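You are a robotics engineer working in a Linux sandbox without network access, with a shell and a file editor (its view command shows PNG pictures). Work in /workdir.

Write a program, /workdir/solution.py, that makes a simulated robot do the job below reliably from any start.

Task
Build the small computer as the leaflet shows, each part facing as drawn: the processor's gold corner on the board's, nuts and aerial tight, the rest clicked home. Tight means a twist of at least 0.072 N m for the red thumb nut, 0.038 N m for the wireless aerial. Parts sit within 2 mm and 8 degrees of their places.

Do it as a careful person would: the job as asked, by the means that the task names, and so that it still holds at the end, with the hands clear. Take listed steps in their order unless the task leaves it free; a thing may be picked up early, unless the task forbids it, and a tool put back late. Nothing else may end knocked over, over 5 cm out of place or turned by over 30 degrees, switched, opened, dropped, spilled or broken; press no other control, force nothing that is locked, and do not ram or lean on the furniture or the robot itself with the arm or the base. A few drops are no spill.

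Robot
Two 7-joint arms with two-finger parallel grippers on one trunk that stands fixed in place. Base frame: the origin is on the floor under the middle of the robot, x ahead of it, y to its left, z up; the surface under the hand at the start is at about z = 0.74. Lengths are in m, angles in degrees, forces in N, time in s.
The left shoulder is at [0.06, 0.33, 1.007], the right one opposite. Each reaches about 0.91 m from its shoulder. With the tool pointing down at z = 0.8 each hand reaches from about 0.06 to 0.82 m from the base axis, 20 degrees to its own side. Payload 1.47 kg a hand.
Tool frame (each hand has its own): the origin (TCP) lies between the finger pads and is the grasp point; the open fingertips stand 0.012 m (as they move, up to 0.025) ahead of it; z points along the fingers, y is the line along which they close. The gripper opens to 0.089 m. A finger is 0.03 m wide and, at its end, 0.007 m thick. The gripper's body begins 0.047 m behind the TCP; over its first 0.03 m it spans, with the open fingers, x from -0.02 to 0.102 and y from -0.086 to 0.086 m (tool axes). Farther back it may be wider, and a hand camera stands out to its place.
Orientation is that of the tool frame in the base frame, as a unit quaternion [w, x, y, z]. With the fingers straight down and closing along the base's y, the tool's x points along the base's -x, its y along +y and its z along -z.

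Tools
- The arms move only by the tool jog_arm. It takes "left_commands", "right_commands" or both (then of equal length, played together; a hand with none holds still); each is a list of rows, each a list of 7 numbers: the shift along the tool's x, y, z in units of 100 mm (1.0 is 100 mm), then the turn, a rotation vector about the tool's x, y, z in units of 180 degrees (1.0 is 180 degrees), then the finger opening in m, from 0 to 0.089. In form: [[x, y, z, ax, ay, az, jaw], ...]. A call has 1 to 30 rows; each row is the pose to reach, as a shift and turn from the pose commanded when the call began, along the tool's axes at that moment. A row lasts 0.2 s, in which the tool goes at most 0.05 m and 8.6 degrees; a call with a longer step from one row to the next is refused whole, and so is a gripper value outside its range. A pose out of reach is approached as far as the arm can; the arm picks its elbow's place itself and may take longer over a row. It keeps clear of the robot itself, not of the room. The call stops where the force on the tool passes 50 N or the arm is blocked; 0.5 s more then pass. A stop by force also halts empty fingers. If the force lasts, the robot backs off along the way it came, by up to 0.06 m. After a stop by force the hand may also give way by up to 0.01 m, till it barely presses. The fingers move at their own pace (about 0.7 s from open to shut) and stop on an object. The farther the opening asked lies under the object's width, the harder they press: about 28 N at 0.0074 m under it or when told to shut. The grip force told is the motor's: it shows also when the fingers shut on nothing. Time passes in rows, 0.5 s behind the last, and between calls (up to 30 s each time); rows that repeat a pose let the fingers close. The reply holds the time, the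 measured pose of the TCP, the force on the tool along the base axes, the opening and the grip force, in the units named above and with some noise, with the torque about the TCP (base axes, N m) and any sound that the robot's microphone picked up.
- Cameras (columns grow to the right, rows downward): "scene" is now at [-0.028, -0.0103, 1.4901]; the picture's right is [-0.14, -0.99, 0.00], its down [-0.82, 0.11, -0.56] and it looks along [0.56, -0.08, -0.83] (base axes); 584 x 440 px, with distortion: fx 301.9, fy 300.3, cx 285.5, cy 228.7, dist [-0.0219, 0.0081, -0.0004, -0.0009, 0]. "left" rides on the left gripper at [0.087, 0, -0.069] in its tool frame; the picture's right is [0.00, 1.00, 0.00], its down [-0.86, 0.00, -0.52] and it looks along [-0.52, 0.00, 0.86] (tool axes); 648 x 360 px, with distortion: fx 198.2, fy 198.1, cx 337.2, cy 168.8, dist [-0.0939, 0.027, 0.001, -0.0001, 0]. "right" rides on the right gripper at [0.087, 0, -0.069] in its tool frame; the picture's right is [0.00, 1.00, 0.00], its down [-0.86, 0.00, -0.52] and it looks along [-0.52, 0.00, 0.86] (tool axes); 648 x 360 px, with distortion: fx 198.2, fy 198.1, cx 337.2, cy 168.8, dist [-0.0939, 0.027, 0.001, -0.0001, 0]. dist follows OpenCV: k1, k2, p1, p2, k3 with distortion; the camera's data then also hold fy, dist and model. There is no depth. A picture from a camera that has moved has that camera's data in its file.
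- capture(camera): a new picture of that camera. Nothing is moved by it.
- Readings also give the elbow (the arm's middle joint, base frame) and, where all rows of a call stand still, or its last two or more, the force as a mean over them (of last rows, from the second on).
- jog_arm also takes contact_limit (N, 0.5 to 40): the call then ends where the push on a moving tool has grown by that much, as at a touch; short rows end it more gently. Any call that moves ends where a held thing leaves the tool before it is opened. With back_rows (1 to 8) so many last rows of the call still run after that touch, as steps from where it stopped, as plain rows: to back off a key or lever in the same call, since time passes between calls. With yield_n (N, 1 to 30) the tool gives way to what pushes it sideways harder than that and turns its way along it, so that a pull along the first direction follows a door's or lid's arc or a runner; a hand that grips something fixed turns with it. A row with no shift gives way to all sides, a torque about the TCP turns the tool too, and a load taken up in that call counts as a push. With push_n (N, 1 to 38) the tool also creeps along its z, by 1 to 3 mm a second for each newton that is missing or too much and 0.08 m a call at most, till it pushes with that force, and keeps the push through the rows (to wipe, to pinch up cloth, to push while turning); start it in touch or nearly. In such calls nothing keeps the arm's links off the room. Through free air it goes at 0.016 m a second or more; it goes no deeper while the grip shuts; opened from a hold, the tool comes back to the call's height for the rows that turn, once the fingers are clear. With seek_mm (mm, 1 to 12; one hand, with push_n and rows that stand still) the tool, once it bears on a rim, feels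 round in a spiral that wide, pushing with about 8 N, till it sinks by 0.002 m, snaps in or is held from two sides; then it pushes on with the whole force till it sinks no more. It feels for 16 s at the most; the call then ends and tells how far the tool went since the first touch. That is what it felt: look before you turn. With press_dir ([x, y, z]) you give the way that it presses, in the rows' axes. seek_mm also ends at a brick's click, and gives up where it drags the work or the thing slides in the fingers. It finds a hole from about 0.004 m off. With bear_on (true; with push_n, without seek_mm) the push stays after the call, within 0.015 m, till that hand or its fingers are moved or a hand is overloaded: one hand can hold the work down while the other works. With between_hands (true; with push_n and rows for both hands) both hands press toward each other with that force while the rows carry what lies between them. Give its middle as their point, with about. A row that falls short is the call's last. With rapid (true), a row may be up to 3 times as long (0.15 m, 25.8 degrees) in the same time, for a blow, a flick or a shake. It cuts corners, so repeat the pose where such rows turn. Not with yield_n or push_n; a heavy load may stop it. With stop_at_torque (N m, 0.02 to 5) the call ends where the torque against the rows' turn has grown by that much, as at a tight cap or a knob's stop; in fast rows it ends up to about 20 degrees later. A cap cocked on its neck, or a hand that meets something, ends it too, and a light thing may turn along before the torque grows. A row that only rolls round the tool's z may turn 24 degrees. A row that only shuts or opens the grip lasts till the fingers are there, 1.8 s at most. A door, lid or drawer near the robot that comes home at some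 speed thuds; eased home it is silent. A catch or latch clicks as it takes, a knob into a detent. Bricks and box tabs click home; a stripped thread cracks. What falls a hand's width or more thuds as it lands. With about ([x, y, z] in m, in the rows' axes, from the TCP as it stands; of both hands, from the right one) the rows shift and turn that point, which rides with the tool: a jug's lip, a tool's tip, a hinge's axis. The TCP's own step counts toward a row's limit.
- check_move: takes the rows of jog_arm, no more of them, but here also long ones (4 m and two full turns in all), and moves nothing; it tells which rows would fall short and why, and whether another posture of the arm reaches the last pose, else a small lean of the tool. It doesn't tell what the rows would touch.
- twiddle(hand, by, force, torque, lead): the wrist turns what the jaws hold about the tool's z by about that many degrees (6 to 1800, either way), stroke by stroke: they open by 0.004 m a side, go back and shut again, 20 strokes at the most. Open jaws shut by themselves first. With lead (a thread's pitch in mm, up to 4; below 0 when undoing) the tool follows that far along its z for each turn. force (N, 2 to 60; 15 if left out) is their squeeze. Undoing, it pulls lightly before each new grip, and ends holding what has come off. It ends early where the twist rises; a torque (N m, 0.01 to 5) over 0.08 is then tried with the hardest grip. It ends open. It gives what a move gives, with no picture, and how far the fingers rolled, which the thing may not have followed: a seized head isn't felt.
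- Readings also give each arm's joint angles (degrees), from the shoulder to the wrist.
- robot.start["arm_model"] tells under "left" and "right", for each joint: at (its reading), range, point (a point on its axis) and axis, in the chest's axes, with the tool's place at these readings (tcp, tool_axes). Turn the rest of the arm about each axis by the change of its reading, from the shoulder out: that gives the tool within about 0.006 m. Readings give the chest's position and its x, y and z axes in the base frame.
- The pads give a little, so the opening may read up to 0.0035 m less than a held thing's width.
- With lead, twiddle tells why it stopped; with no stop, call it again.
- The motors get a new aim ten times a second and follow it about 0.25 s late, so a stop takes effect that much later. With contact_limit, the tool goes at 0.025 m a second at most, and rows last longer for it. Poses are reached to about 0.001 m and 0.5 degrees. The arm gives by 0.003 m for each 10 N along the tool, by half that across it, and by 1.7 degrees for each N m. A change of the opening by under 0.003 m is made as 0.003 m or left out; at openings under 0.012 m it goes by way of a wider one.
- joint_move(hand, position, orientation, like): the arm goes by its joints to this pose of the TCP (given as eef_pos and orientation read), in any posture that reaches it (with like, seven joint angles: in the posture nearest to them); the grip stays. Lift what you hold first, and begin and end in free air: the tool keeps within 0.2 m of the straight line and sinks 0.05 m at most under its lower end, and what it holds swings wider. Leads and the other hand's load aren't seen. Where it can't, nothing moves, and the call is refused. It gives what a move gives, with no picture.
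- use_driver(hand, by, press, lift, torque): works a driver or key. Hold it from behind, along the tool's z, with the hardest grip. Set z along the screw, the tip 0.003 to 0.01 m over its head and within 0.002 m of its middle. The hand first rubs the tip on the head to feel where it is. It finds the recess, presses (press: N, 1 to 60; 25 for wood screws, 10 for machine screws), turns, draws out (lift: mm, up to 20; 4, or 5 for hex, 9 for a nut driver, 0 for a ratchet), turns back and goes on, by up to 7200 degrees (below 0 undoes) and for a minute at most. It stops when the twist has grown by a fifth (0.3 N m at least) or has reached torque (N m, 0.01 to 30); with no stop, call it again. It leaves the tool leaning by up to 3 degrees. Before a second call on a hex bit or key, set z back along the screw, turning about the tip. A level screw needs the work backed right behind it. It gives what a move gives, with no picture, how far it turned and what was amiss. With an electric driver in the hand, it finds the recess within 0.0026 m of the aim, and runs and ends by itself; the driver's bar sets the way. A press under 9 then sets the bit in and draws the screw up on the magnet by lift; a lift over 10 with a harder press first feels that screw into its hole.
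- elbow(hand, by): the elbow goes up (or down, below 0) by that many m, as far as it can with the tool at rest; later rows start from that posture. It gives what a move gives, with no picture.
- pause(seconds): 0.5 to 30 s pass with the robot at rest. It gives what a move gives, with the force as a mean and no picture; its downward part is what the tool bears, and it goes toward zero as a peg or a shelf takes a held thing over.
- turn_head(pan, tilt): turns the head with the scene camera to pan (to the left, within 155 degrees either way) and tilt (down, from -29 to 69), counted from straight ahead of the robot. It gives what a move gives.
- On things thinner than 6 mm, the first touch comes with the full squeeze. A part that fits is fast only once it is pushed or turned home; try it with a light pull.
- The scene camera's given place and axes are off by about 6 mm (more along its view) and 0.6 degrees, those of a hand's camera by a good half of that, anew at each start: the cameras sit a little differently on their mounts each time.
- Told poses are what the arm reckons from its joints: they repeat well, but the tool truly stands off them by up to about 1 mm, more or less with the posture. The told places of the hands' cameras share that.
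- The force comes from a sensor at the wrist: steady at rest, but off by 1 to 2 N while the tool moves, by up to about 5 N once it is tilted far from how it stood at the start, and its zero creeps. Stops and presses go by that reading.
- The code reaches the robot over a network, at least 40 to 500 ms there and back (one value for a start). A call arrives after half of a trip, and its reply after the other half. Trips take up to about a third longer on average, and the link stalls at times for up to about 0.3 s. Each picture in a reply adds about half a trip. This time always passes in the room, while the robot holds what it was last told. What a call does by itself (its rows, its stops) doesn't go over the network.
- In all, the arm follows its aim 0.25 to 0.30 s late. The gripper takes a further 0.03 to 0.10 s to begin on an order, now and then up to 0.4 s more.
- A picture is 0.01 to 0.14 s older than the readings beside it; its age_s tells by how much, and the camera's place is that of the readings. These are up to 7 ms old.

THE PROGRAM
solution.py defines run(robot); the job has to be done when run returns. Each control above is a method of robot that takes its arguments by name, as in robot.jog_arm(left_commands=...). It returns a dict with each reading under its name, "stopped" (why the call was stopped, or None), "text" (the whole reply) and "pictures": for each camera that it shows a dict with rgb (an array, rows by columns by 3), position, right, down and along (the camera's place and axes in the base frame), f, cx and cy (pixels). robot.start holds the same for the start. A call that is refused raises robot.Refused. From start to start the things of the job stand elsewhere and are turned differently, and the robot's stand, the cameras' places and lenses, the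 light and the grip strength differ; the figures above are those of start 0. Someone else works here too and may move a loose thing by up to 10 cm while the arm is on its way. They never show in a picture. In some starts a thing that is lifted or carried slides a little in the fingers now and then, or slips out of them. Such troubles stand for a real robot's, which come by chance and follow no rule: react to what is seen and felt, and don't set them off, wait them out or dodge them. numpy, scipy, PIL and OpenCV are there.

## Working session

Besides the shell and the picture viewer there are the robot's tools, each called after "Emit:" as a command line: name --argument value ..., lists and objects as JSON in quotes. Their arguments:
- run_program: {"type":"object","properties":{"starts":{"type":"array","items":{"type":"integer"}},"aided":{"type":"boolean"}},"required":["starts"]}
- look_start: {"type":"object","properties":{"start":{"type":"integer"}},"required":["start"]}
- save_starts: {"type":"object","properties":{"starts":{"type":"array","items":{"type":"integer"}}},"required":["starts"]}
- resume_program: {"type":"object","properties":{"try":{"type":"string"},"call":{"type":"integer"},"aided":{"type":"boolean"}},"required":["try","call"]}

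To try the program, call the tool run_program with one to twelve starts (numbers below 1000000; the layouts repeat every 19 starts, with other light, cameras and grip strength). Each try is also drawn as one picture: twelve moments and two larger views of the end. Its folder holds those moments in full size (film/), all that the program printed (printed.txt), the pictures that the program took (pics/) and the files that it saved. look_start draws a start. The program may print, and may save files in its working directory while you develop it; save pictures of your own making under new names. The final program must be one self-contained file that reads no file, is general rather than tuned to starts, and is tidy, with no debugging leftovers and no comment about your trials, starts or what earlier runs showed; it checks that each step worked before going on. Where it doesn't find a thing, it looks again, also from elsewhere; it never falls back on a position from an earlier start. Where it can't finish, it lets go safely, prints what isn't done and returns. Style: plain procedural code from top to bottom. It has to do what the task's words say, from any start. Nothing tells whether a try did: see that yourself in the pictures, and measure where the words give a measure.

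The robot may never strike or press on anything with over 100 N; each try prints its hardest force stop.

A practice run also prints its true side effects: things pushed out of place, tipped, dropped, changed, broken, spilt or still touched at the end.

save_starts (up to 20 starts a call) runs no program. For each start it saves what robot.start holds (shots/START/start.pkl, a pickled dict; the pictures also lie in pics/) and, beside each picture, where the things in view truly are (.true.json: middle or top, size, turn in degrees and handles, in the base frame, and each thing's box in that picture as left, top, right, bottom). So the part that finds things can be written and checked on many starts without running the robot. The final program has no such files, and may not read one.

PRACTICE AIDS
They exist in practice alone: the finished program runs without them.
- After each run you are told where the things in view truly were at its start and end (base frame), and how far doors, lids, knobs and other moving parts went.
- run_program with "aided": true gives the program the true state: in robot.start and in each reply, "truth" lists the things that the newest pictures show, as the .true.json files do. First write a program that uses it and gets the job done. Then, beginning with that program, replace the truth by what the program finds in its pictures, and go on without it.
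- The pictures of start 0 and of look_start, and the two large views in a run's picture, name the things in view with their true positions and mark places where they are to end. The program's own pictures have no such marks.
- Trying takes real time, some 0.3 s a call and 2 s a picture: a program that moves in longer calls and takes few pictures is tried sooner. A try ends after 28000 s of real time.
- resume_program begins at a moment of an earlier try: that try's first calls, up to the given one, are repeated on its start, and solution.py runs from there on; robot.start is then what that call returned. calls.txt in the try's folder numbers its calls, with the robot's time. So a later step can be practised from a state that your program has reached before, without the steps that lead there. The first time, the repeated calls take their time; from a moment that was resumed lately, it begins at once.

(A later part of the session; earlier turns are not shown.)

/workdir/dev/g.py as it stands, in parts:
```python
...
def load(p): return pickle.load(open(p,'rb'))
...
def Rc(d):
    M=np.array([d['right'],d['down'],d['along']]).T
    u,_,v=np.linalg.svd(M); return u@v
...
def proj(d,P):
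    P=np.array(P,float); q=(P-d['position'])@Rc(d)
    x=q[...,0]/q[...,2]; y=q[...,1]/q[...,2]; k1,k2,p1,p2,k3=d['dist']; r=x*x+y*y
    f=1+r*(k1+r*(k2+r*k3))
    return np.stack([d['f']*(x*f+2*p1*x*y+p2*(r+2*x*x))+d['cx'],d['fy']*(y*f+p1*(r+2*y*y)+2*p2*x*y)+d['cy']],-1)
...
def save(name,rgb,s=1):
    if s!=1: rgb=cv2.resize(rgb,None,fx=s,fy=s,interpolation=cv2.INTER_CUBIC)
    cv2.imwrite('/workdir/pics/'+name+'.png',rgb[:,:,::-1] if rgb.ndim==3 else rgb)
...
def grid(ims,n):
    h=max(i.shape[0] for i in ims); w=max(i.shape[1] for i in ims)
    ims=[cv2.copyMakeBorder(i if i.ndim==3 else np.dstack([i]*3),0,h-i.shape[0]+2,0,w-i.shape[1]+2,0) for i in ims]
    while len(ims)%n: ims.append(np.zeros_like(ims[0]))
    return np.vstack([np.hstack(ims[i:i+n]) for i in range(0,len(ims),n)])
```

View /workdir/pics/a.png

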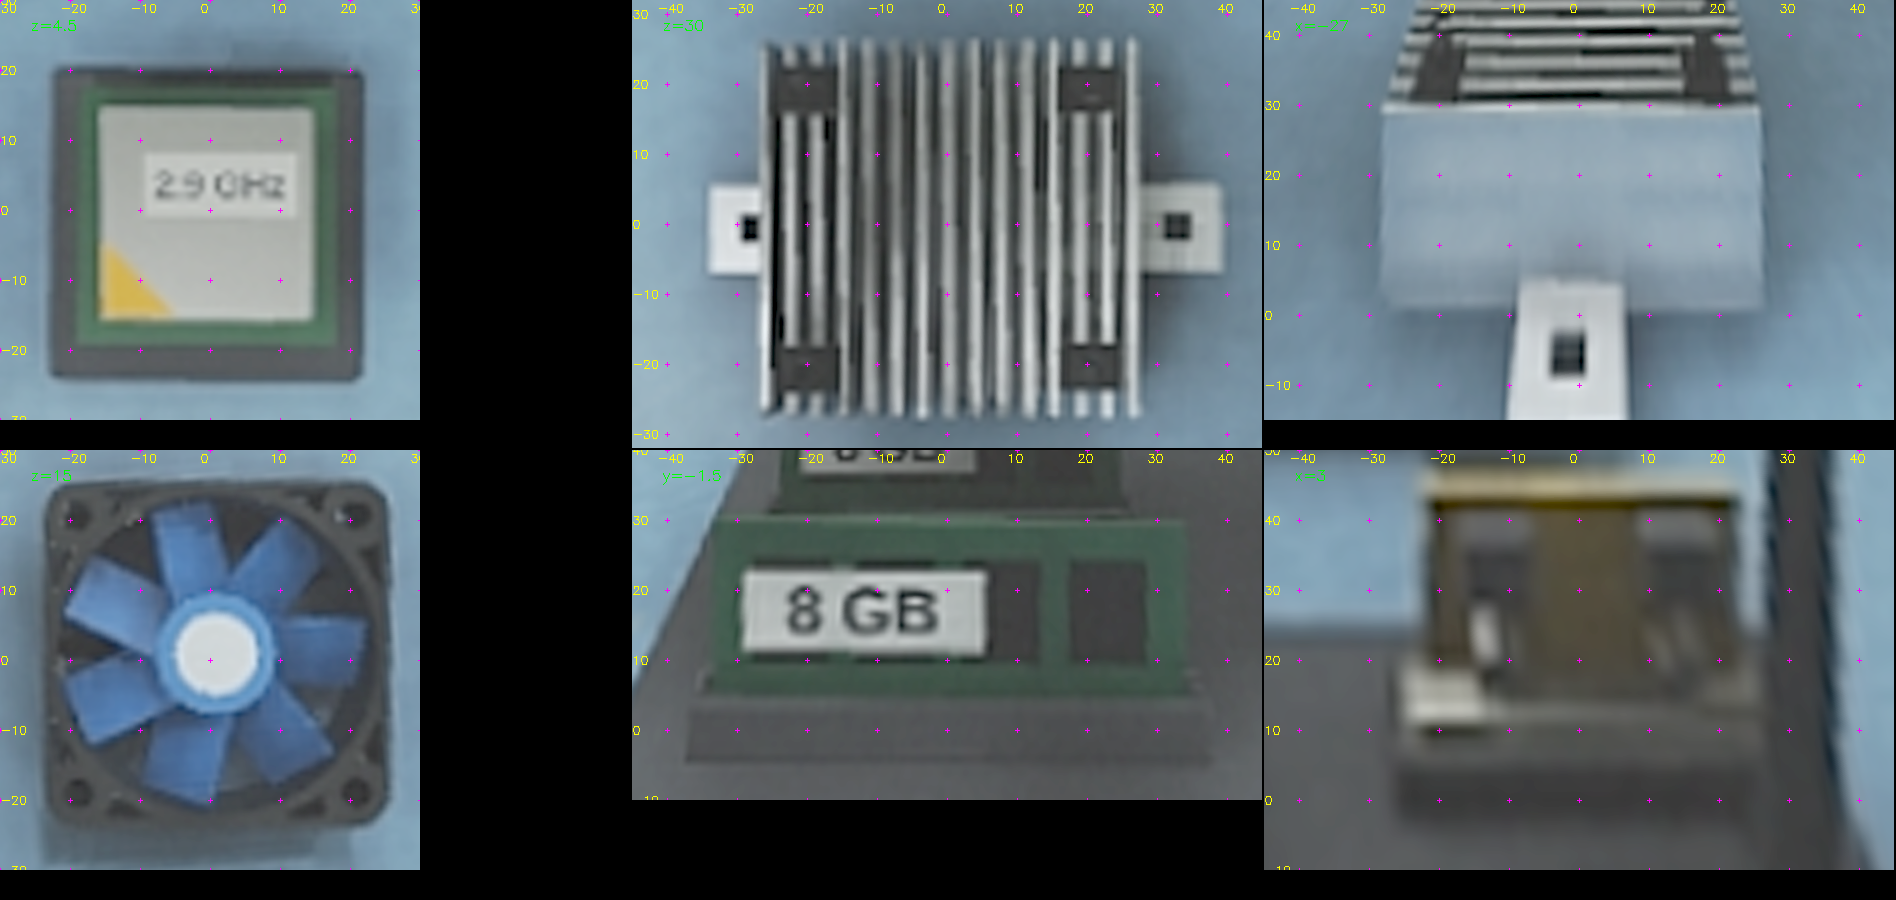

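View /workdir/pics/b.png

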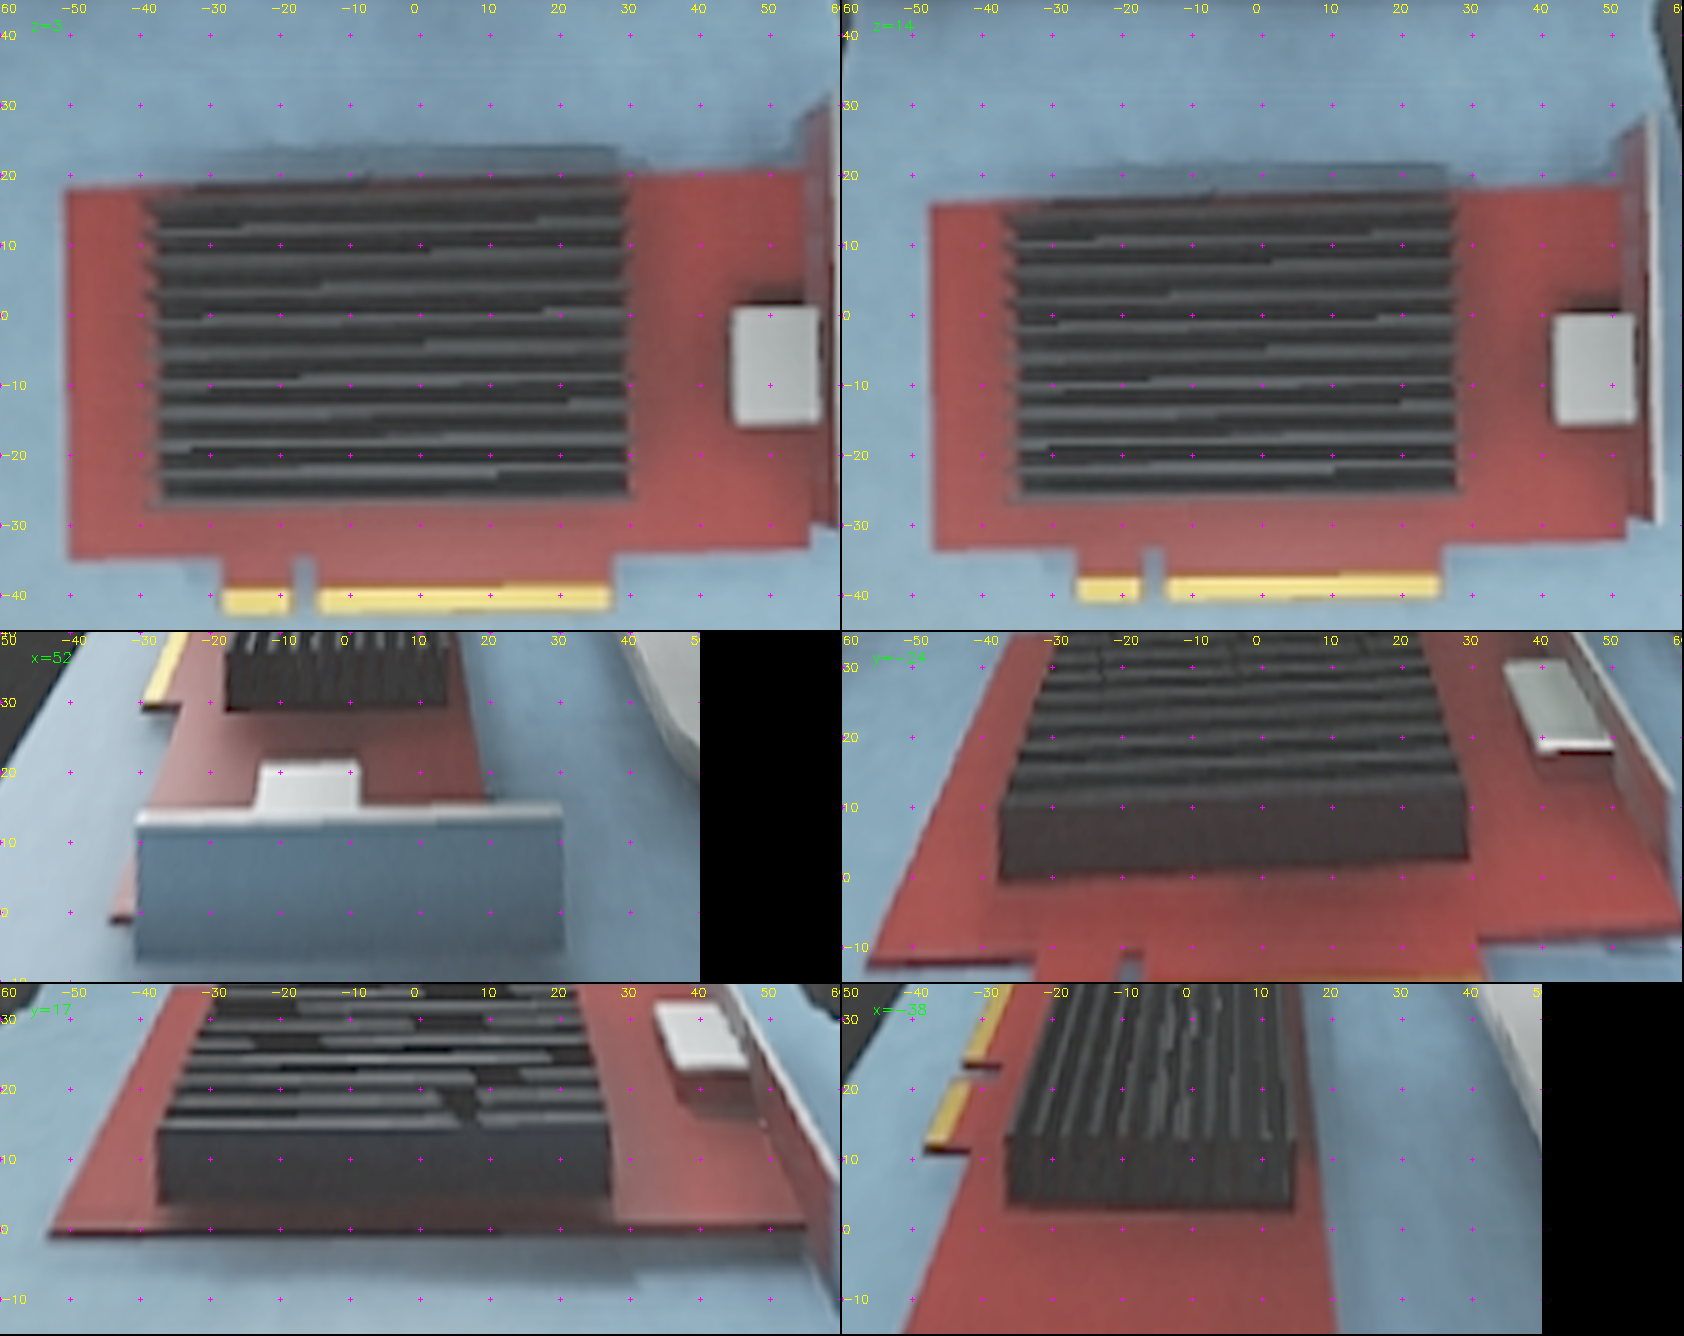

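```bash
mkdir -p /workdir/src; cd /workdir/src; cat > a_geometry.py <<'E'
"""Builds the small computer of the leaflet with a two-armed robot.

Lengths are in mm and angles in degrees. A pose is a 4 x 4 matrix in the base frame.
"""
import itertools

import cv2
import numpy as np
from scipy.spatial.transform import Rotation

# ---------------------------------------------------------------- poses


def shift(x=0.0, y=0.0, z=0.0):
    pose = np.eye(4)
    pose[:3, 3] = x, y, z
    return pose


def turn(x=0.0, y=0.0, z=0.0):
    pose = np.eye(4)
    pose[:3, :3] = cv2.Rodrigues(np.radians([x, y, z]))[0]
    return pose


def from_six(six):
    return shift(*six[:3]) @ turn(*six[3:6])


def to_six(pose):
    return np.r_[pose[:3, 3], Rotation.from_matrix(pose[:3, :3]).as_rotvec(degrees=True)]


def inverse(pose):
    return np.linalg.inv(pose)


def apply(pose, points):
    return np.asarray(points, float) @ pose[:3, :3].T + pose[:3, 3]


def length(vectors):
    return np.linalg.norm(vectors, axis=-1)


def heading(pose):
    return np.degrees(np.arctan2(pose[1, 0], pose[0, 0]))


def wrap(angle, period=360.0):
    return (angle + period / 2) % period - period / 2


def at_height(pose, z):
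    return shift(z=z - pose[2, 3]) @ pose


# ---------------------------------------------------------------- shapes

# For each material, a mix of red, green and blue that is higher on it than beside it.
CONTRAST = {"black": (-1, -1, -1), "red": (1, -0.8, -0.5), "gold": (1, 0, -1), "white": (1, 0, -0.3),
            "blue": (0, -1, 0.6), "any": (0, 0, 0), "unseen": (0, 0, 0)}


def prism(outline, low, high, material):
    """A convex solid over a counter-clockwise outline."""
    outline = np.array(outline, float)
    count = len(outline)
    foot, top = np.c_[outline, [low] * count], np.c_[outline, [high] * count]
    up = np.tile([0.0, 0.0, 1.0], (count, 1))
    sides = np.cross(np.roll(foot, -1, 0) - foot, up)
    sides /= length(sides)[:, None]
    edges = np.vstack([np.stack([foot, np.roll(foot, -1, 0), sides, -up], 1),
                       np.stack([top, np.roll(top, -1, 0), sides, up], 1),
                       np.stack([foot, top, sides, np.roll(sides, 1, 0)], 1)])
    corners = np.vstack([foot, top])
    return {"edges": edges, "corners": corners, "material": material,
            "middle": corners.mean(0), "radius": length(corners - corners.mean(0)).max(),
            "normals": np.vstack([sides, up[0], -up[0]]), "limits": np.r_[(sides * foot).sum(1), high, -low]}


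def box(x0, x1, y0, y1, z0, z1, material="unseen"):
    return prism([(x0, y0), (x1, y0), (x1, y1), (x0, y1)], z0, z1, material)


def block(x, y, half_x, half_y, z0, z1, material="unseen"):
    return box(x - half_x, x + half_x, y - half_y, y + half_y, z0, z1, material)


def rod(x, y, radius, z0, z1, material="unseen"):
    angles = np.radians(np.arange(0, 360, 18))
    return prism(np.c_[x + radius * np.cos(angles), y + radius * np.sin(angles)], z0, z1, material)


def plate(half_x, half_y, radius, z0, z1, material):
    """A rectangle with rounded corners."""
    angles = np.radians([90 * quarter + part for quarter in range(4) for part in (0.1, 30, 60, 89.9)])
    ring = np.c_[np.cos(angles), np.sin(angles)]
    return prism(np.sign(ring) * [half_x - radius, half_y - radius] + radius * ring, z0, z1, material)


def tip_depth(opening):
    """How far the fingertips stand ahead of the TCP; they swing on 55 mm links."""
    return np.sqrt(55.0 ** 2 - (opening / 2 - 9.0) ** 2) - 30.0


def gripper_shape(opening):
    tip, half = tip_depth(opening), opening / 2
    solids = [box(-22, 22, -45, 45, -80, -45), box(-38, 38, -52, 52, -150, -80)]
    for side in (-1, 1):
        solids += [block(0, side * (half + 3.5), 15, 3.5, tip - 40, tip),
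                   block(0, side * (half + 7), 15, 7, tip - 55, tip - 16),
                   block(0, side * (half + 16), 12, 10, tip - 70, tip - 40),
                   block(0, side * (half + 30), 10, 16, -100, tip - 58)]
    return solids

E
cat > c_fit.py <<'E'

# ---------------------------------------------------------------- fitting shapes to pictures


def project(lens, points):
    """Pixels of points given in the camera's frame."""
    fx, fy, cx, cy, k1, k2, p1, p2 = lens
    depth = np.maximum(points[..., 2], 1.0)
    x, y = np.clip(points[..., 0] / depth, -5, 5), np.clip(points[..., 1] / depth, -5, 5)
    r2 = x * x + y * y
    scale = 1 + r2 * (k1 + r2 * k2)
    return np.stack([fx * (x * scale + 2 * p1 * x * y + p2 * (r2 + 2 * x * x)) + cx,
                     fy * (y * scale + p1 * (r2 + 2 * y * y) + 2 * p2 * x * y) + cy], -1)


def sample(image, pixels):
    """The image at an array of pixels with two leading axes; zero outside the picture."""
    return cv2.remap(image, np.clip(pixels, -9, 9999).astype(np.float32), None, cv2.INTER_LINEAR)


def hidden(points, eye, solids, grow):
    """Which points have one of the solids, grown by a margin, between them and the eye."""
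    result = np.zeros(len(points), bool)
    rays = (points - eye) / length(points - eye)[:, None]
    for solid in solids:
        middle = solid["middle"] - eye
        near = np.flatnonzero(middle @ middle - (rays @ middle) ** 2 < (solid["radius"] + 2 * abs(grow)) ** 2)
        start = solid["normals"] @ eye - solid["limits"] - grow
        slope = (points[near] - eye) @ solid["normals"].T + 1e-9
        enter = np.where(slope < 0, -start / slope, 0).max(1, initial=0)
        leave = np.where(slope > 0, -start / slope, 1).min(1, initial=1)
        result[near[enter < leave]] = True
    return result


def in_sight(view, points, others=()):
    """Which points of the base frame the view shows, past its own gripper and other things."""
    pixels = project(view["lens"], apply(inverse(view["pose"]), points))
    seen = ((pixels > 4) & (pixels < np.array(view["image"].shape[1::-1]) - 5)).all(1)
    for shape, pose in [(gripper_shape(view["opening"]), view["tool"]), *others]:
        back = inverse(pose)
        seen[seen] = ~hidden(apply(back, points[seen]), apply(back, view["pose"][:3, 3]), shape, 1.2)
    return seen


def outline(view, shape, pose, others=()):
    """Points on the visible outlines of a shape's solids, with their outward directions in the picture."""
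    drawn = [solid for solid in shape if solid["material"] != "unseen"]
    edges = np.vstack([solid["edges"] for solid in drawn])
    contrast = np.vstack([[CONTRAST[solid["material"]]] * len(solid["edges"]) for solid in drawn])
    to_camera = inverse(view["pose"]) @ pose
    eye = inverse(to_camera)[:3, 3]
    facing = ((eye - edges[:, :1]) * edges[:, 2:]).sum(2) > 0
    ends = edges[:, :2] - eye
    ends /= length(ends)[..., None]
    span = view["lens"][0] * length(ends[:, 0] - ends[:, 1])
    counts = np.where(facing[:, 0] != facing[:, 1], np.ceil(span / 2 - 0.15), 0).astype(int)
    edge = np.repeat(np.arange(len(edges)), counts)
    along = (np.arange(len(edge)) - (np.cumsum(counts) - counts)[edge] + 0.5) / counts[edge]
    run = edges[edge, 1] - edges[edge, 0]
    points = edges[edge, 0] + along[:, None] * run
    keep = in_sight(view, apply(pose, points), others)
    keep[keep] = ~hidden(points[keep], eye, shape, -0.1)
    points, run, edge, along = points[keep], run[keep], edge[keep], along[keep]
    pixels = project(view["lens"], apply(to_camera, points))
    tangent = project(view["lens"], apply(to_camera, points + 1e-3 * run)) - pixels
    normal = tangent[:, ::-1] * [1, -1] / (length(tangent)[:, None] + 1e-12)
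    outward = np.cross(run, points - eye)
    outward *= (np.sign((outward * edges[edge, 2:].sum(1)).sum(1)) / length(outward))[:, None]
    outward = project(view["lens"], apply(to_camera, points + 0.1 * outward)) - pixels
    normal *= np.where((normal * outward).sum(1) < 0, -1, 1)[:, None]
    return {"points": points, "pixels": pixels, "normal": normal, "contrast": contrast[edge],
            "edge": edge, "along": along,  # DEV
            "weight": span[edge] / counts[edge] / 2}


def edge_strength(view, line, pixels, spread):
    """Change of colour across the outline at trial pixels (one row a point), where its sense fits the material."""
    tangent = line["normal"][:, None, ::-1] * [1, -1]
    slopes = [sum(sample(image, pixels + step * tangent) for step in spread) for image in view["slopes"]]
    inward = -(slopes[0] * line["normal"][:, None, :1] + slopes[1] * line["normal"][:, None, 1:]) / len(spread)
    return length(inward), (inward * line["contrast"][:, None]).sum(2) >= 0


def match_edges(view, shape, pose, reach, others=()):
    """The outline, with the offset in pixels from each point to the picture's edge nearby."""
    line = outline(view, shape, pose, others)
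    if not len(line["points"]):
        return dict(line, offset=np.zeros(0), trust=np.zeros(0))
    steps = np.arange(-2 * reach - 0.5, 2 * reach + 0.6, 0.5)
    trials = line["pixels"][:, None] + steps[:, None] * line["normal"][:, None]
    strength, sensible = edge_strength(view, line, trials, (-1.5, 0, 1.5))
    before, here, after = strength[:, :-2], strength[:, 1:-1], strength[:, 2:]
    peak = (here > before) & (here >= after) & sensible[:, 1:-1]
    merit = peak * here * np.exp(-0.5 * (steps[1:-1] / reach) ** 2)
    best = np.arange(len(merit)), merit.argmax(1)
    bend = np.maximum(2 * here[best] - before[best] - after[best], 1e-6)
    line["offset"] = steps[1:-1][best[1]] + np.clip(0.25 * (after[best] - before[best]) / bend, -0.25, 0.25)
    line["trust"] = peak[best] * np.clip((here[best] - view["grain"]) / 6, 0, 1)
    return line


def misses(line, lens, to_camera):
    moved = project(lens, apply(to_camera, line["points"])) - line["pixels"]
    return (moved * line["normal"]).sum(1) - line["offset"]


def least_misses(errors, weight, values, leeway, scale):
    """Robust Gauss-Newton steps; each value is drawn toward zero by its leeway."""
    first = errors(values)
    slope = np.stack([(errors(values + 0.01 * step) - first) / 0.01 for step in np.eye(len(values))], 1)
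    pull, change = 1 / np.square(leeway), np.zeros(len(values))
    for _ in range(6):
        firm = weight / (1 + ((first + slope @ change) / scale) ** 2)
        change = -np.linalg.solve((slope.T * firm) @ slope + np.diag(pull), (slope.T * firm) @ first + pull * values)
    return values + change


def support(lines):
    """The share of the outlines that lies on edges of the pictures."""
    found = sum((line["weight"] * line["trust"] * (abs(line["offset"]) < 0.8)).sum() for line in lines)
    return found / (sum(line["weight"].sum() for line in lines) + 2)


def refine(shape, pose, views, leeway, others=(), reach=2.5):
    """The pose near the given one whose outlines fit the views best, and its support.

    The leeway tells how far it may stray along and about each of its own axes.
    """
    six = np.zeros(6)
    for width in (reach, reach, 0.5 * reach + 0.5, 1.0, 1.0):
        lines = [match_edges(view, shape, pose @ from_six(six), width, others) for view in views]
        starts = [inverse(view["pose"]) @ pose for view in views]

        def errors(values):
            return np.concatenate([misses(line, view["lens"], start @ from_six(values))
                                   for line, view, start in zip(lines, views, starts)])
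        weight = np.concatenate([line["weight"] * line["trust"] for line in lines])
        six = least_misses(errors, weight, six, leeway, 0.4 * width)
    return pose @ from_six(six), support(lines)


def search(shape, poses, views, offsets, others=()):
    """Among the poses, each moved by each of the offsets, the one with most edges under its outlines."""
    best, best_score = poses[0], -1.0
    for pose in poses:
        score, total = np.zeros(len(offsets)), 2.0
        for view in views:
            line = outline(view, shape, pose, others)
            line = {key: value[::1 + len(value) // 250] for key, value in line.items()}
            if len(line["points"]):
                points = apply(pose, line["points"])[:, None] + offsets
                pixels = project(view["lens"], apply(inverse(view["pose"]), points))
                strength, sensible = edge_strength(view, line, pixels, (0,))
                score += line["weight"] @ (sensible * strength / (strength + 10))
                total += line["weight"].sum()
        if score.max() / total > best_score:
            best, best_score = shift(*offsets[score.argmax()]) @ pose, score.max() / total
    return best


def lattice(step, *spans):
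    """Offsets on a grid that reaches each span either way."""
    return np.array(list(itertools.product(*[step * np.arange(-(span // step), span // step + 1) for span in spans])))


def make_view(picture, correction, opening):
    """A hand camera's picture with its corrected pose and lens, and the pose of the tool that carries it."""
    told = shift(*(1000 * np.array(picture["position"])))
    told[:3, :3] = Rotation.from_matrix(np.c_[picture["right"], picture["down"], picture["along"]]).as_matrix()
    image = picture["rgb"].astype(np.float32)
    smooth = cv2.GaussianBlur(image, (0, 0), 0.6)
    slopes = [cv2.Scharr(smooth, -1, 1, 0, scale=1 / 32), cv2.Scharr(smooth, -1, 0, 1, scale=1 / 32)]
    view = {"told": told, "tool": told @ inverse(CAMERA_MOUNT), "opening": opening, "image": image, "slopes": slopes,
            "told_lens": np.r_[picture["f"], picture["fy"], picture["cx"], picture["cy"], picture["dist"][:4]],
            "grain": 1.5 * np.median(length(slopes[0][::4, ::4]))}
    return corrected(view, correction)


def corrected(view, correction):
    """The view with the camera shifted, turned and its focal length and centre changed by nine values."""
    lens = view["told_lens"] + np.r_[correction[6], correction[6:9], 0, 0, 0, 0]
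    return dict(view, pose=view["told"] @ from_six(correction), lens=lens)

E
cd ../dev; python3 - <<'E'
from g import *
L={'left':[],'right':[]}
for i in range(19):
    d=load(f'../shots/{i}/start.pkl')
    for h in L:
        q=d[h+'_orientation']; R=np.array(d['arm_model'][h]['tool_axes']).T; p=d['pictures'][h]
        R=Rot.from_quat([q[1],q[2],q[3],q[0]]).as_matrix()
        L[h].append(np.r_[R.T@(p['position']-d[h+'_eef_pos'])*1000,Rot.from_matrix(R.T@Rc(p)).as_euler('YZX',degrees=True)*0,(R.T@Rc(p))[:,2], (R.T@Rc(p))[:,0]])
for h in L: print(np.mean(L[h],0).round(4),np.std(L[h],0).round(4))
E
```

```text
[ 8.63893e+01 -1.03790e+00 -6.90937e+01  0.00000e+00  0.00000e+00
  0.00000e+00 -5.17600e-01  5.00000e-04  8.55600e-01  4.00000e-04
  1.00000e+00 -4.00000e-04] [0.1137 0.1513 0.1491 0.     0.     0.     0.0009 0.0008 0.0005 0.0012
 0.     0.0007]
[ 8.69026e+01 -5.41200e-01 -6.90622e+01  0.00000e+00  0.00000e+00
  0.00000e+00 -5.17600e-01  1.00000e-04  8.55700e-01  2.00000e-04
  1.00000e+00 -0.00000e+00] [0.1589 0.2113 0.1801 0.     0.     0.     0.0009 0.001  0.0006 0.0011
 0.     0.001 ]
```

```bash
cd /workdir/dev; python3 - <<'E'
from g import *
np.set_printoptions(suppress=True,linewidth=150)
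M=np.array([[0,1,0],[-0.8556,0,-0.5176],[-0.5176,0,0.8556]]).T
for p in sorted(glob.glob('../runs/005_start3/snap*'))[:-1]+sorted(glob.glob('../runs/007_start3/snap*'))[:20]:
    d=load(p); r=d['read']; R=Rc(d)@M.T; q=r['right_orientation']; Rq=Rot.from_quat([q[1],q[2],q[3],q[0]]).as_matrix()
    e=(d['position']-r['right_eef_pos'])*1000
    print(np.array(r['right_eef_pos']),(R.T@e).round(2),(e-R@[87,0,-69]).round(2),Rot.from_matrix(R@Rq.T).as_rotvec(degrees=True).round(2))
for i in range(19):
    d=load(f'../shots/{i}/start.pkl'); o=[]
    for h in ['left','right']:
        p=d['pictures'][h]; R=Rc(p)@M.T; e=(p['position']-d[h+'_eef_pos'])*1000; o+=[(e-R@[87,0,-69]).round(2)]
    print(i,*o)
E
```

```text
[0.4735 0.1674 0.8971] [ 87.27  -0.15 -69.52] [-0.07 -0.15  0.59] [ 0.07  0.05 -0.16]
[0.4474 0.215  0.8776] [ 87.16  -0.47 -69.03] [-0.45 -0.22  0.07] [0.09 0.07 0.  ]
[0.4328 0.2076 0.8768] [ 87.02  -0.84 -68.59] [-0.84  0.1  -0.4 ] [0.04 0.06 0.02]
[0.4162 0.2145 0.8766] [ 86.89  -0.79 -69.21] [-0.66  0.45  0.19] [ 0.06 -0.07  0.01]
[0.4096 0.2302 0.8775] [ 86.8   -0.58 -68.87] [-0.17  0.58 -0.16] [-0.06  0.05  0.09]
[0.4302 0.2321 0.8794] [ 86.77  -0.59 -69.  ] [0.26 0.57 0.  ] [ 0.02  0.07 -0.06]
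[0.432  0.2324 0.8798] [ 86.9   -0.72 -68.8 ] [ 0.72  0.1  -0.2 ] [0.   0.05 0.08]
[0.4324 0.1846 0.8693] [ 87.41  -0.82 -68.73] [ 0.83 -0.26 -0.41] [-0.    0.08 -0.13]
[0.4316 0.2474 0.8412] [ 87.01  -0.66 -69.4 ] [0.66 0.05 0.4 ] [-0.07  0.05  0.01]
[0.4002 0.1979 0.8698] [ 86.89  -0.55 -68.95] [ 0.47 -0.31 -0.  ] [-0.03 -0.02 -0.04]
[0.4646 0.198  0.87  ] [ 86.83  -0.67 -69.63] [0.55 0.4  0.65] [-0.   -0.09 -0.05]
[0.3965 0.0355 0.8661] [ 86.72  -0.71 -69.06] [ 0.71  0.28 -0.06] [ 0.02 -0.01 -0.01]
[ 0.3971 -0.0853  0.8864] [ 86.9   -0.86 -69.11] [0.86 0.05 0.13] [-0.03  0.09  0.06]
[ 0.4319 -0.0138  0.8804] [ 86.75  -0.72 -69.4 ] [-0.18  0.72  0.44] [ 0.07  0.05 -0.05]
[0.3969 0.0205 0.8811] [ 86.86  -0.43 -69.16] [-0.43 -0.11  0.18] [ 0.06  0.07 -0.1 ]
[ 0.3397 -0.0137  0.8729] [ 87.    -0.69 -69.08] [-0.03 -0.69  0.07] [-0.04  0.06 -0.08]
[ 0.4101 -0.1157  0.8295] [ 87.45  -0.01 -69.01] [-0.4  -0.01  0.2 ] [0.14 0.04 0.11]
[ 0.4639 -0.0898  0.855 ] [ 87.44  -0.79 -69.19] [-0.46 -0.8   0.11] [ 0.08  0.13 -0.02]
[ 0.4682 -0.3009  0.9004] [ 86.89  -0.15 -69.07] [ 0.12 -0.15  0.02] [ 0.03  0.03 -0.01]
[ 0.3558 -0.2999  0.9151] [ 87.18  -0.38 -69.01] [-0.18 -0.38 -0.04] [ 0.12  0.12 -0.03]
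[ 0.4198 -0.234   0.9153] [ 86.72  -0.78 -69.24] [-0.78 -0.21  0.3 ] [0.11 0.06 0.01]
[ 0.4856 -0.3004  0.9153] [ 86.49  -1.01 -69.14] [-0.45  1.01  0.27] [ 0.05 -0.11  0.02]
[ 0.419  -0.3647  0.9157] [ 86.7   -0.73 -69.15] [0.73 0.24 0.23] [0.02 0.06 0.03]
[ 0.2931 -0.2049  0.802 ] [ 87.05  -0.49 -68.85] [-0.12 -0.49 -0.1 ] [ 0.01  0.05 -0.13]
[ 0.2718 -0.2051  0.7986] [ 86.7   -0.58 -69.18] [ 0.3  -0.58  0.18] [-0.06  0.09 -0.03]
[ 0.2722 -0.1954  0.7965] [ 86.77  -0.57 -68.88] [-0.57 -0.25 -0.05] [ 0.06 -0.01 -0.01]
[ 0.2821 -0.2046  0.797 ] [ 87.15  -0.7  -69.19] [0.2  0.7  0.15] [ 0.04 -0.02  0.01]
[ 0.2726 -0.2149  0.7974] [ 87.08  -0.73 -69.14] [ 0.73 -0.12  0.12] [-0.02  0.04 -0.01]
[ 0.2533 -0.348   0.8192] [ 87.15  -0.49 -69.04] [0.5  0.06 0.12] [-0.06  0.04 -0.13]
[ 0.2683 -0.3909  0.8174] [ 86.95  -0.8  -69.36] [0.77 0.23 0.36] [-0.01  0.09 -0.08]
[ 0.2843 -0.357   0.8169] [ 86.77  -0.72 -69.16] [-0.41  0.62  0.23] [-0.03 -0.08 -0.09]
[ 0.2514 -0.3416  0.8176] [ 87.17  -0.59 -69.  ] [-0.61 -0.04 -0.05] [ 0.06  0.02 -0.1 ]
[ 0.248  -0.3653  0.8216] [ 87.05  -0.54 -68.89] [-0.05 -0.54 -0.11] [ 0.02  0.1  -0.01]
[ 0.3641 -0.528   0.7952] [ 86.85  -0.51 -68.83] [-0.04 -0.51 -0.22] [0.03 0.05 0.01]
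[ 0.3312 -0.5225  0.7977] [ 86.81  -0.87 -69.05] [ 0.01 -0.89  0.09] [ 0.08  0.19 -0.06]
[ 0.2682 -0.094   0.8053] [ 86.91  -0.6  -69.34] [ 0.25 -0.6   0.25] [ 0.06 -0.02 -0.01]
[ 0.2245 -0.095   0.803 ] [ 86.77  -0.59 -69.12] [ 0.19 -0.6   0.18] [-0.03  0.09 -0.02]
[ 0.2506 -0.0687  0.8023] [ 87.01  -0.75 -69.  ] [-0.75  0.01 -0.01] [0.07 0.05 0.01]
[ 0.2759 -0.0955  0.8023] [ 86.82  -0.81 -68.81] [-0.22  0.81 -0.14] [-0.02 -0.01 -0.  ]
[ 0.2503 -0.1204  0.8023] [ 87.22  -0.62 -69.12] [ 0.63 -0.24  0.06] [ 0.04  0.06 -0.1 ]
[0.2539 0.023  0.7709] [ 86.97  -0.37 -69.17] [0.37 0.11 0.13] [-0.02  0.15 -0.03]
[ 0.2554 -0.0002  0.7804] [ 86.82  -0.39 -69.27] [0.4  0.08 0.31] [ 0.02 -0.   -0.04]
[0.2445 0.0001 0.7802] [ 86.97  -0.52 -69.03] [-0.02  0.52  0.03] [-0.01  0.02 -0.04]
0 [ 0.65 -1.01  0.17] [ 0.12 -0.33  0.16]
1 [ 0.5  -1.1   0.23] [ 0.41 -0.49  0.37]
2 [ 0.79 -1.1   0.1 ] [ 0.14 -0.53  0.45]
3 [ 0.47 -1.2   0.17] [ 0.02 -0.72  0.  ]
4 [ 0.42 -0.87  0.2 ] [ 0.06 -0.37  0.03]
5 [ 0.51 -1.18 -0.2 ] [-0.22 -0.18 -0.02]
6 [ 0.74 -0.98  0.16] [ 0.19 -0.43 -0.13]
7 [ 0.64 -0.81 -0.08] [ 0.2  -0.53 -0.09]
8 [ 0.57 -1.19 -0.03] [ 0.25 -0.55  0.14]
9 [ 0.56 -0.94  0.16] [-0.05 -1.01  0.23]
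10 [ 0.74 -1.29  0.46] [ 0.33 -0.83  0.34]
11 [ 0.55 -0.92 -0.06] [ 0.02 -0.36 -0.23]
12 [ 0.67 -0.71  0.16] [-0.17 -0.44 -0.06]
13 [ 0.36 -0.71  0.03] [-0.04 -0.43 -0.45]
14 [ 0.5  -0.86  0.31] [ 0.06 -0.76  0.18]
15 [ 0.98 -0.88  0.2 ] [ 0.08 -0.5   0.11]
16 [ 0.67 -0.91 -0.03] [ 0.25 -0.49 -0.03]
17 [ 0.54 -0.93 -0.07] [-0.04 -0.32  0.05]
18 [ 0.69 -1.03 -0.04] [ 0.1  -0.69  0.03]
```

```bash
cd /workdir/src; sed -i 's/def make_view(picture, correction, opening):/def make_view(picture, mount, correction, opening):/; s/told @ inverse(CAMERA_MOUNT)/told @ inverse(mount)/' c_fit.py; cd ../dev; cat > sf.py <<'E'
import re,glob,pickle,time
for f in ['a_geometry','c_fit']: exec(open(f'/workdir/src/{f}.py').read())
from g import load,save,grid
np.set_printoptions(suppress=True,linewidth=160,precision=2)
MR=np.eye(4); MR[:3,:3]=np.array([[0,1,0],[-0.8556,0,-0.5176],[-0.5176,0,0.8556]]).T
MOUNT={'right':shift(86.9,-0.6,-69.08)@MR,'left':shift(86.4,-1.0,-69.1)@MR}
def V(p,c):
    d=load(p); h=d['cam']
    if h=='scene': return None
    return make_view(d,MOUNT[h],np.array(c,float),1000*d['read'][h+'_width'])
def draw(view,items,s=4,pad=12,maxw=900,others=()):
    L=[match_edges(view,sh,T,1.0,[o for j,o in enumerate(items) if j!=i]+list(others)) for i,(sh,T) in enumerate(items)]
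    P=np.vstack([l['pixels'] for l in L])
    if not len(P): return np.zeros((10,10,3),np.uint8)
    lo=np.maximum(P.min(0)-pad,0).astype(int); hi=(P.max(0)+pad).astype(int)
    im=(255*(view['image'][lo[1]:hi[1],lo[0]:hi[0]]/255)**0.6).astype(np.uint8); s=min(s,maxw/max(im.shape[:2]))
    im=cv2.resize(im,None,fx=s,fy=s,interpolation=cv2.INTER_CUBIC)
    for l in L:
        for p,t,o in zip(l['pixels'],l['trust'],l['offset']):
            q=((p-lo+0.5)*s-0.5).round().astype(int); im[max(q[1]-1,0):q[1]+1,max(q[0]-1,0):q[0]+1]=(0,255,0) if t>0.3 and abs(o)<0.8 else (255,0,255)
    return im[::-1,::-1].copy()
def shapefit(objs,views,corr0,free_corr=True,sig=1.0,its=(2,1.5,1,1,1),vs=(0.4,0.4,0.4,0.1,0.1,0.1),name='a',cols=3,maxw=620,show=None):
    """objs: list of (text, pose, leeway); text has {name=value} or {name} fields"""
    par={}
    for t,_,_ in objs:
        for n,v in re.findall(r'\{(\w+)=([-\d.]+)\}',t): par[n]=float(v)
    names=list(par); p0=np.array([par[n] for n in names]); codes=[compile(re.sub(r'\{(\w+)(=[-\d.]+)?\}',r'P_\1',t),'m','eval') for t,_,_ in objs]
    def build(p): 
        g=dict(globals(),**{'P_'+n:v for n,v in zip(names,p)}); return [eval(c,g) for c in codes]
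    ed=lambda sh:np.vstack([s['edges'] for s in sh if s['material']!='unseen'])
    n=len(names); no=len(objs); nv=len(views)
    x=np.r_[np.zeros(n+6*no),corr0 if free_corr else np.zeros(9),np.zeros(6*nv)]; ic=n+6*no
    lee=np.r_[[sig]*n,np.concatenate([o[2] for o in objs]),[4,4,4,.4,.4,.4,1,1,1] if free_corr else [1e-3]*9,list(vs)*nv]
    def getview(x,k):
        v=corrected(views[k],x[ic:ic+9]) if free_corr else dict(views[k]); D=v['tool']@from_six(x[ic+9+6*k:ic+15+6*k])@inverse(v['tool']); v['pose']=D@v['pose']; v['tool']=D@v['tool']; return v
    for reach in its:
        shapes=build(p0+x[:n]); E0=[ed(s) for s in shapes]; dE=[[ed(s) for s in build(p0+x[:n]+0.01*e)] for e in np.eye(n)]
        poses=[o[1]@from_six(x[n+6*i:n+6*i+6]) for i,o in enumerate(objs)]
        R=[];J=[];W=[]
        for k in range(nv):
            v=getview(x,k)
            for i in range(no):
                l=match_edges(v,shapes[i],poses[i],reach,[(shapes[j],poses[j]) for j in range(no) if j!=i])
                if not len(l['points']): continue
                def f(x,E=None):
                    v=getview(x,k); ll=l if E is None else dict(l,points=E[l['edge'],0]+l['along'][:,None]*(E[l['edge'],1]-E[l['edge'],0]))
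                    return misses(ll,v['lens'],inverse(v['pose'])@objs[i][1]@from_six(x[n+6*i:n+6*i+6]))
                r=f(x); j=np.zeros((len(r),len(x)),np.float32)
                for a in range(n):
                    if np.abs(dE[a][i]-E0[i]).max()>0: j[:,a]=(f(x,dE[a][i])-r)/0.01
                for a in [*range(n+6*i,n+6*i+6),*range(ic,ic+9),*range(ic+9+6*k,ic+15+6*k)]:
                    y=x.copy(); y[a]+=0.01; j[:,a]=(f(y)-r)/0.01
                R.append(r);J.append(j);W.append(l['weight']*l['trust'])
        R=np.concatenate(R);J=np.vstack(J).astype(float);W=np.concatenate(W); d=np.zeros(len(x))
        for _ in range(4):
            w=W/(1+((R+J@d)/(0.4*reach))**2); H=(J.T*w)@J+np.diag(1/lee**2); d=-np.linalg.solve(H,(J.T*w)@R+x/lee**2)
        x=x+d
    sd=np.sqrt(np.diag(np.linalg.inv(H)))
    print('median miss',np.median(abs(R+J@d)[W>0.5]).round(3),len(R))
    print(' '.join(f'{a}={b:.2f}({c:.1f})' for a,b,c in zip(names,p0+x[:n],sd)))
    poses=[o[1]@from_six(x[n+6*i:n+6*i+6]) for i,o in enumerate(objs)]; shapes=build(p0+x[:n])
    for i,T in enumerate(poses): print('pose',to_six(T),x[n+6*i:n+6*i+6])
    if free_corr: print('corr',x[ic:ic+9],sd[ic:ic+9])
    print('view sd',x[ic+9:].reshape(-1,6).std(0))
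    save(name,grid([draw(getview(x,k),list(zip(shapes,poses)),6,maxw=maxw) for k in (show or range(nv))],cols))
    return x[ic:ic+9],poses
X3=np.array([1.01,2.87,-3.72,0.42,0,0.04,-0.8,-0.75,-0.91])
def AB(c=X3): return [V(p,c) for p in sorted(glob.glob('/workdir/runs/005_start3/snap*'))],[V(p,c) for p in sorted(glob.glob('/workdir/runs/007_start3/snap*'))]
E
cat > f1.py <<'E'
from sf import *
A,B=AB()
board='''[block(0,0,{bh=85},{bh},-1.6,0,"blue"),*[rod(x,y,{rr=5.3},0,0.1,"gold") for x in (-77,77) for y in (-77,77)],
 block({cx=0},{cy=14},{ch=16.7},{ch},{cz=4.5}-0.2,{cz},"gold"), prism([({t0=-34.5},{t1=-20.5}),({t2=-19.5},{t1}),({t0},{t3=-5.5})],0,0.1,"gold"),
 block({mx=0},{m1=-38},{ml=36.5},{mw=3},0,{mh=7},"black"),block({mx},{m2=-62},{ml},{mw},0,{mh},"black"),
 block({gx=-64},{gy=0},{gw=3.7},{gl=31.5},0,{gh=10},"white"),block({px=63},{py=0},{pw=7.3},{pl=27.8},0,{ph=12},"white"),
 *[rod(s*{pin=35},{piny=14},{pr=4},0,{pz=12},"white") for s in (-1,1)],*[rod(s*{pin},{piny},{pr2=1.8},{pz},{pz2=20},"white") for s in (-1,1)],
 *[block(x*{qs=12},{qy=51},{qh=3.8},{qh},0,{qz=4},"any") for x in (-2,-1,0,1,2)],
 *[s for x0,x1,z in [({a0=-38},{a1=-23},{az=26}),({b0=-19},{b1=-1},{bz=30}),({c0=2},{c1=21},{dz=16}),({d0=26},{d1=40},{ez=28})] for s in [box(x0,x1,{iy=63},{jy=85},0,z-0.2),box(x0,x1,{iy},{jy},z-0.2,z,"white")]]]'''
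frame='''[plate({fx=124},{fy=99},{fr=8},{ft=-4},0,"white"),box({s0=-85},{s1=45},{s2=-96.5},{s3=-91.5},0,{sz=0.2},"red"),
 block({dx=101},{dy=-39},{dw=7},{dl=39},0,{dh=22},"black"),rod({ax=101},{ay=70},{ar=5.2},0,{ah=12},"gold"),rod({ax},{ay},3,{ah},{ah2=19},"gold"),
 *[rod({bx=-20}+x,{by=0}+y,{sr=1.9},0,{sh=22},"any") for x in (-77,77) for y in (-77,77)]]'''
t=time.time()
shapefit([(board,shift(431.4,231.2,767.9)@turn(z=-90.3),[2,2,2,.2,.2,1]),(frame,shift(396.5,-13,753)@turn(z=-90.3),[2,2,2,.2,.2,1])],A[:18]+B[21:25]+B[29:31]+B[32:39],X3,show=[2,7,9,11,14,16])
print(time.time()-t)
E
python3 f1.py
```

```text
median miss 0.169 29334
bh=84.95(0.0) rr=5.11(0.0) cx=-0.07(0.0) cy=14.02(0.1) ch=16.56(0.0) cz=4.01(0.1) t0=-34.16(0.1) t1=-20.15(0.1) t2=-18.78(0.2) t3=-4.62(0.2) mx=0.03(0.1) m1=-39.67(0.0) ml=36.66(0.1) mw=3.63(0.0) mh=6.97(0.1) m2=-63.86(0.1) gx=-64.01(0.1) gy=-0.01(0.1) gw=3.62(0.0) gl=30.87(0.1) gh=10.03(0.2) px=64.04(0.0) py=0.10(0.1) pw=7.18(0.0) pl=27.46(0.1) ph=12.26(0.1) pin=34.99(0.1) piny=13.98(0.1) pr=3.77(0.1) pz=10.02(0.2) pr2=3.67(0.1) pz2=15.54(0.3) qs=12.08(0.0) qy=50.79(0.1) qh=3.63(0.0) qz=4.93(0.1) a0=-37.72(0.1) a1=-23.02(0.1) az=27.16(0.1) b0=-18.78(0.1) b1=-1.38(0.1) bz=28.99(0.1) c0=2.81(0.1) c1=21.11(0.1) dz=15.20(0.1) d0=26.15(0.1) d1=39.76(0.1) ez=26.96(0.1) iy=63.02(0.1) jy=84.82(0.1) fx=124.71(0.1) fy=99.54(0.0) fr=8.07(0.2) ft=-3.71(0.2) s0=-84.99(0.2) s1=44.99(0.2) s2=-96.34(0.1) s3=-91.37(0.1) sz=0.29(0.1) dx=100.83(0.1) dy=-39.83(0.1) dw=6.61(0.0) dl=39.24(0.1) dh=24.28(0.1) ax=104.02(0.1) ay=70.24(0.1) ar=5.51(0.1) ah=11.99(0.3) ah2=17.32(0.3) bx=-19.99(0.1) by=0.22(0.1) sr=1.99(0.0) sh=20.29(0.2)
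pose [431.9  230.8  766.77  -0.03   0.15 -89.99] [ 0.39  0.5  -1.13 -0.12  0.08  0.31]
pose [396.65 -13.36 751.39   0.07   0.19 -89.87] [ 0.36  0.15 -1.61 -0.08  0.16  0.43]
corr [ 0.05  2.4  -3.88  0.25  0.24 -0.04  0.24 -0.73 -0.06] [0.12 0.16 0.25 0.04 0.03 0.03 0.17 0.11 0.17]
view sd [0.63 0.68 0.53 0.09 0.09 0.17]
8.094430923461914
```

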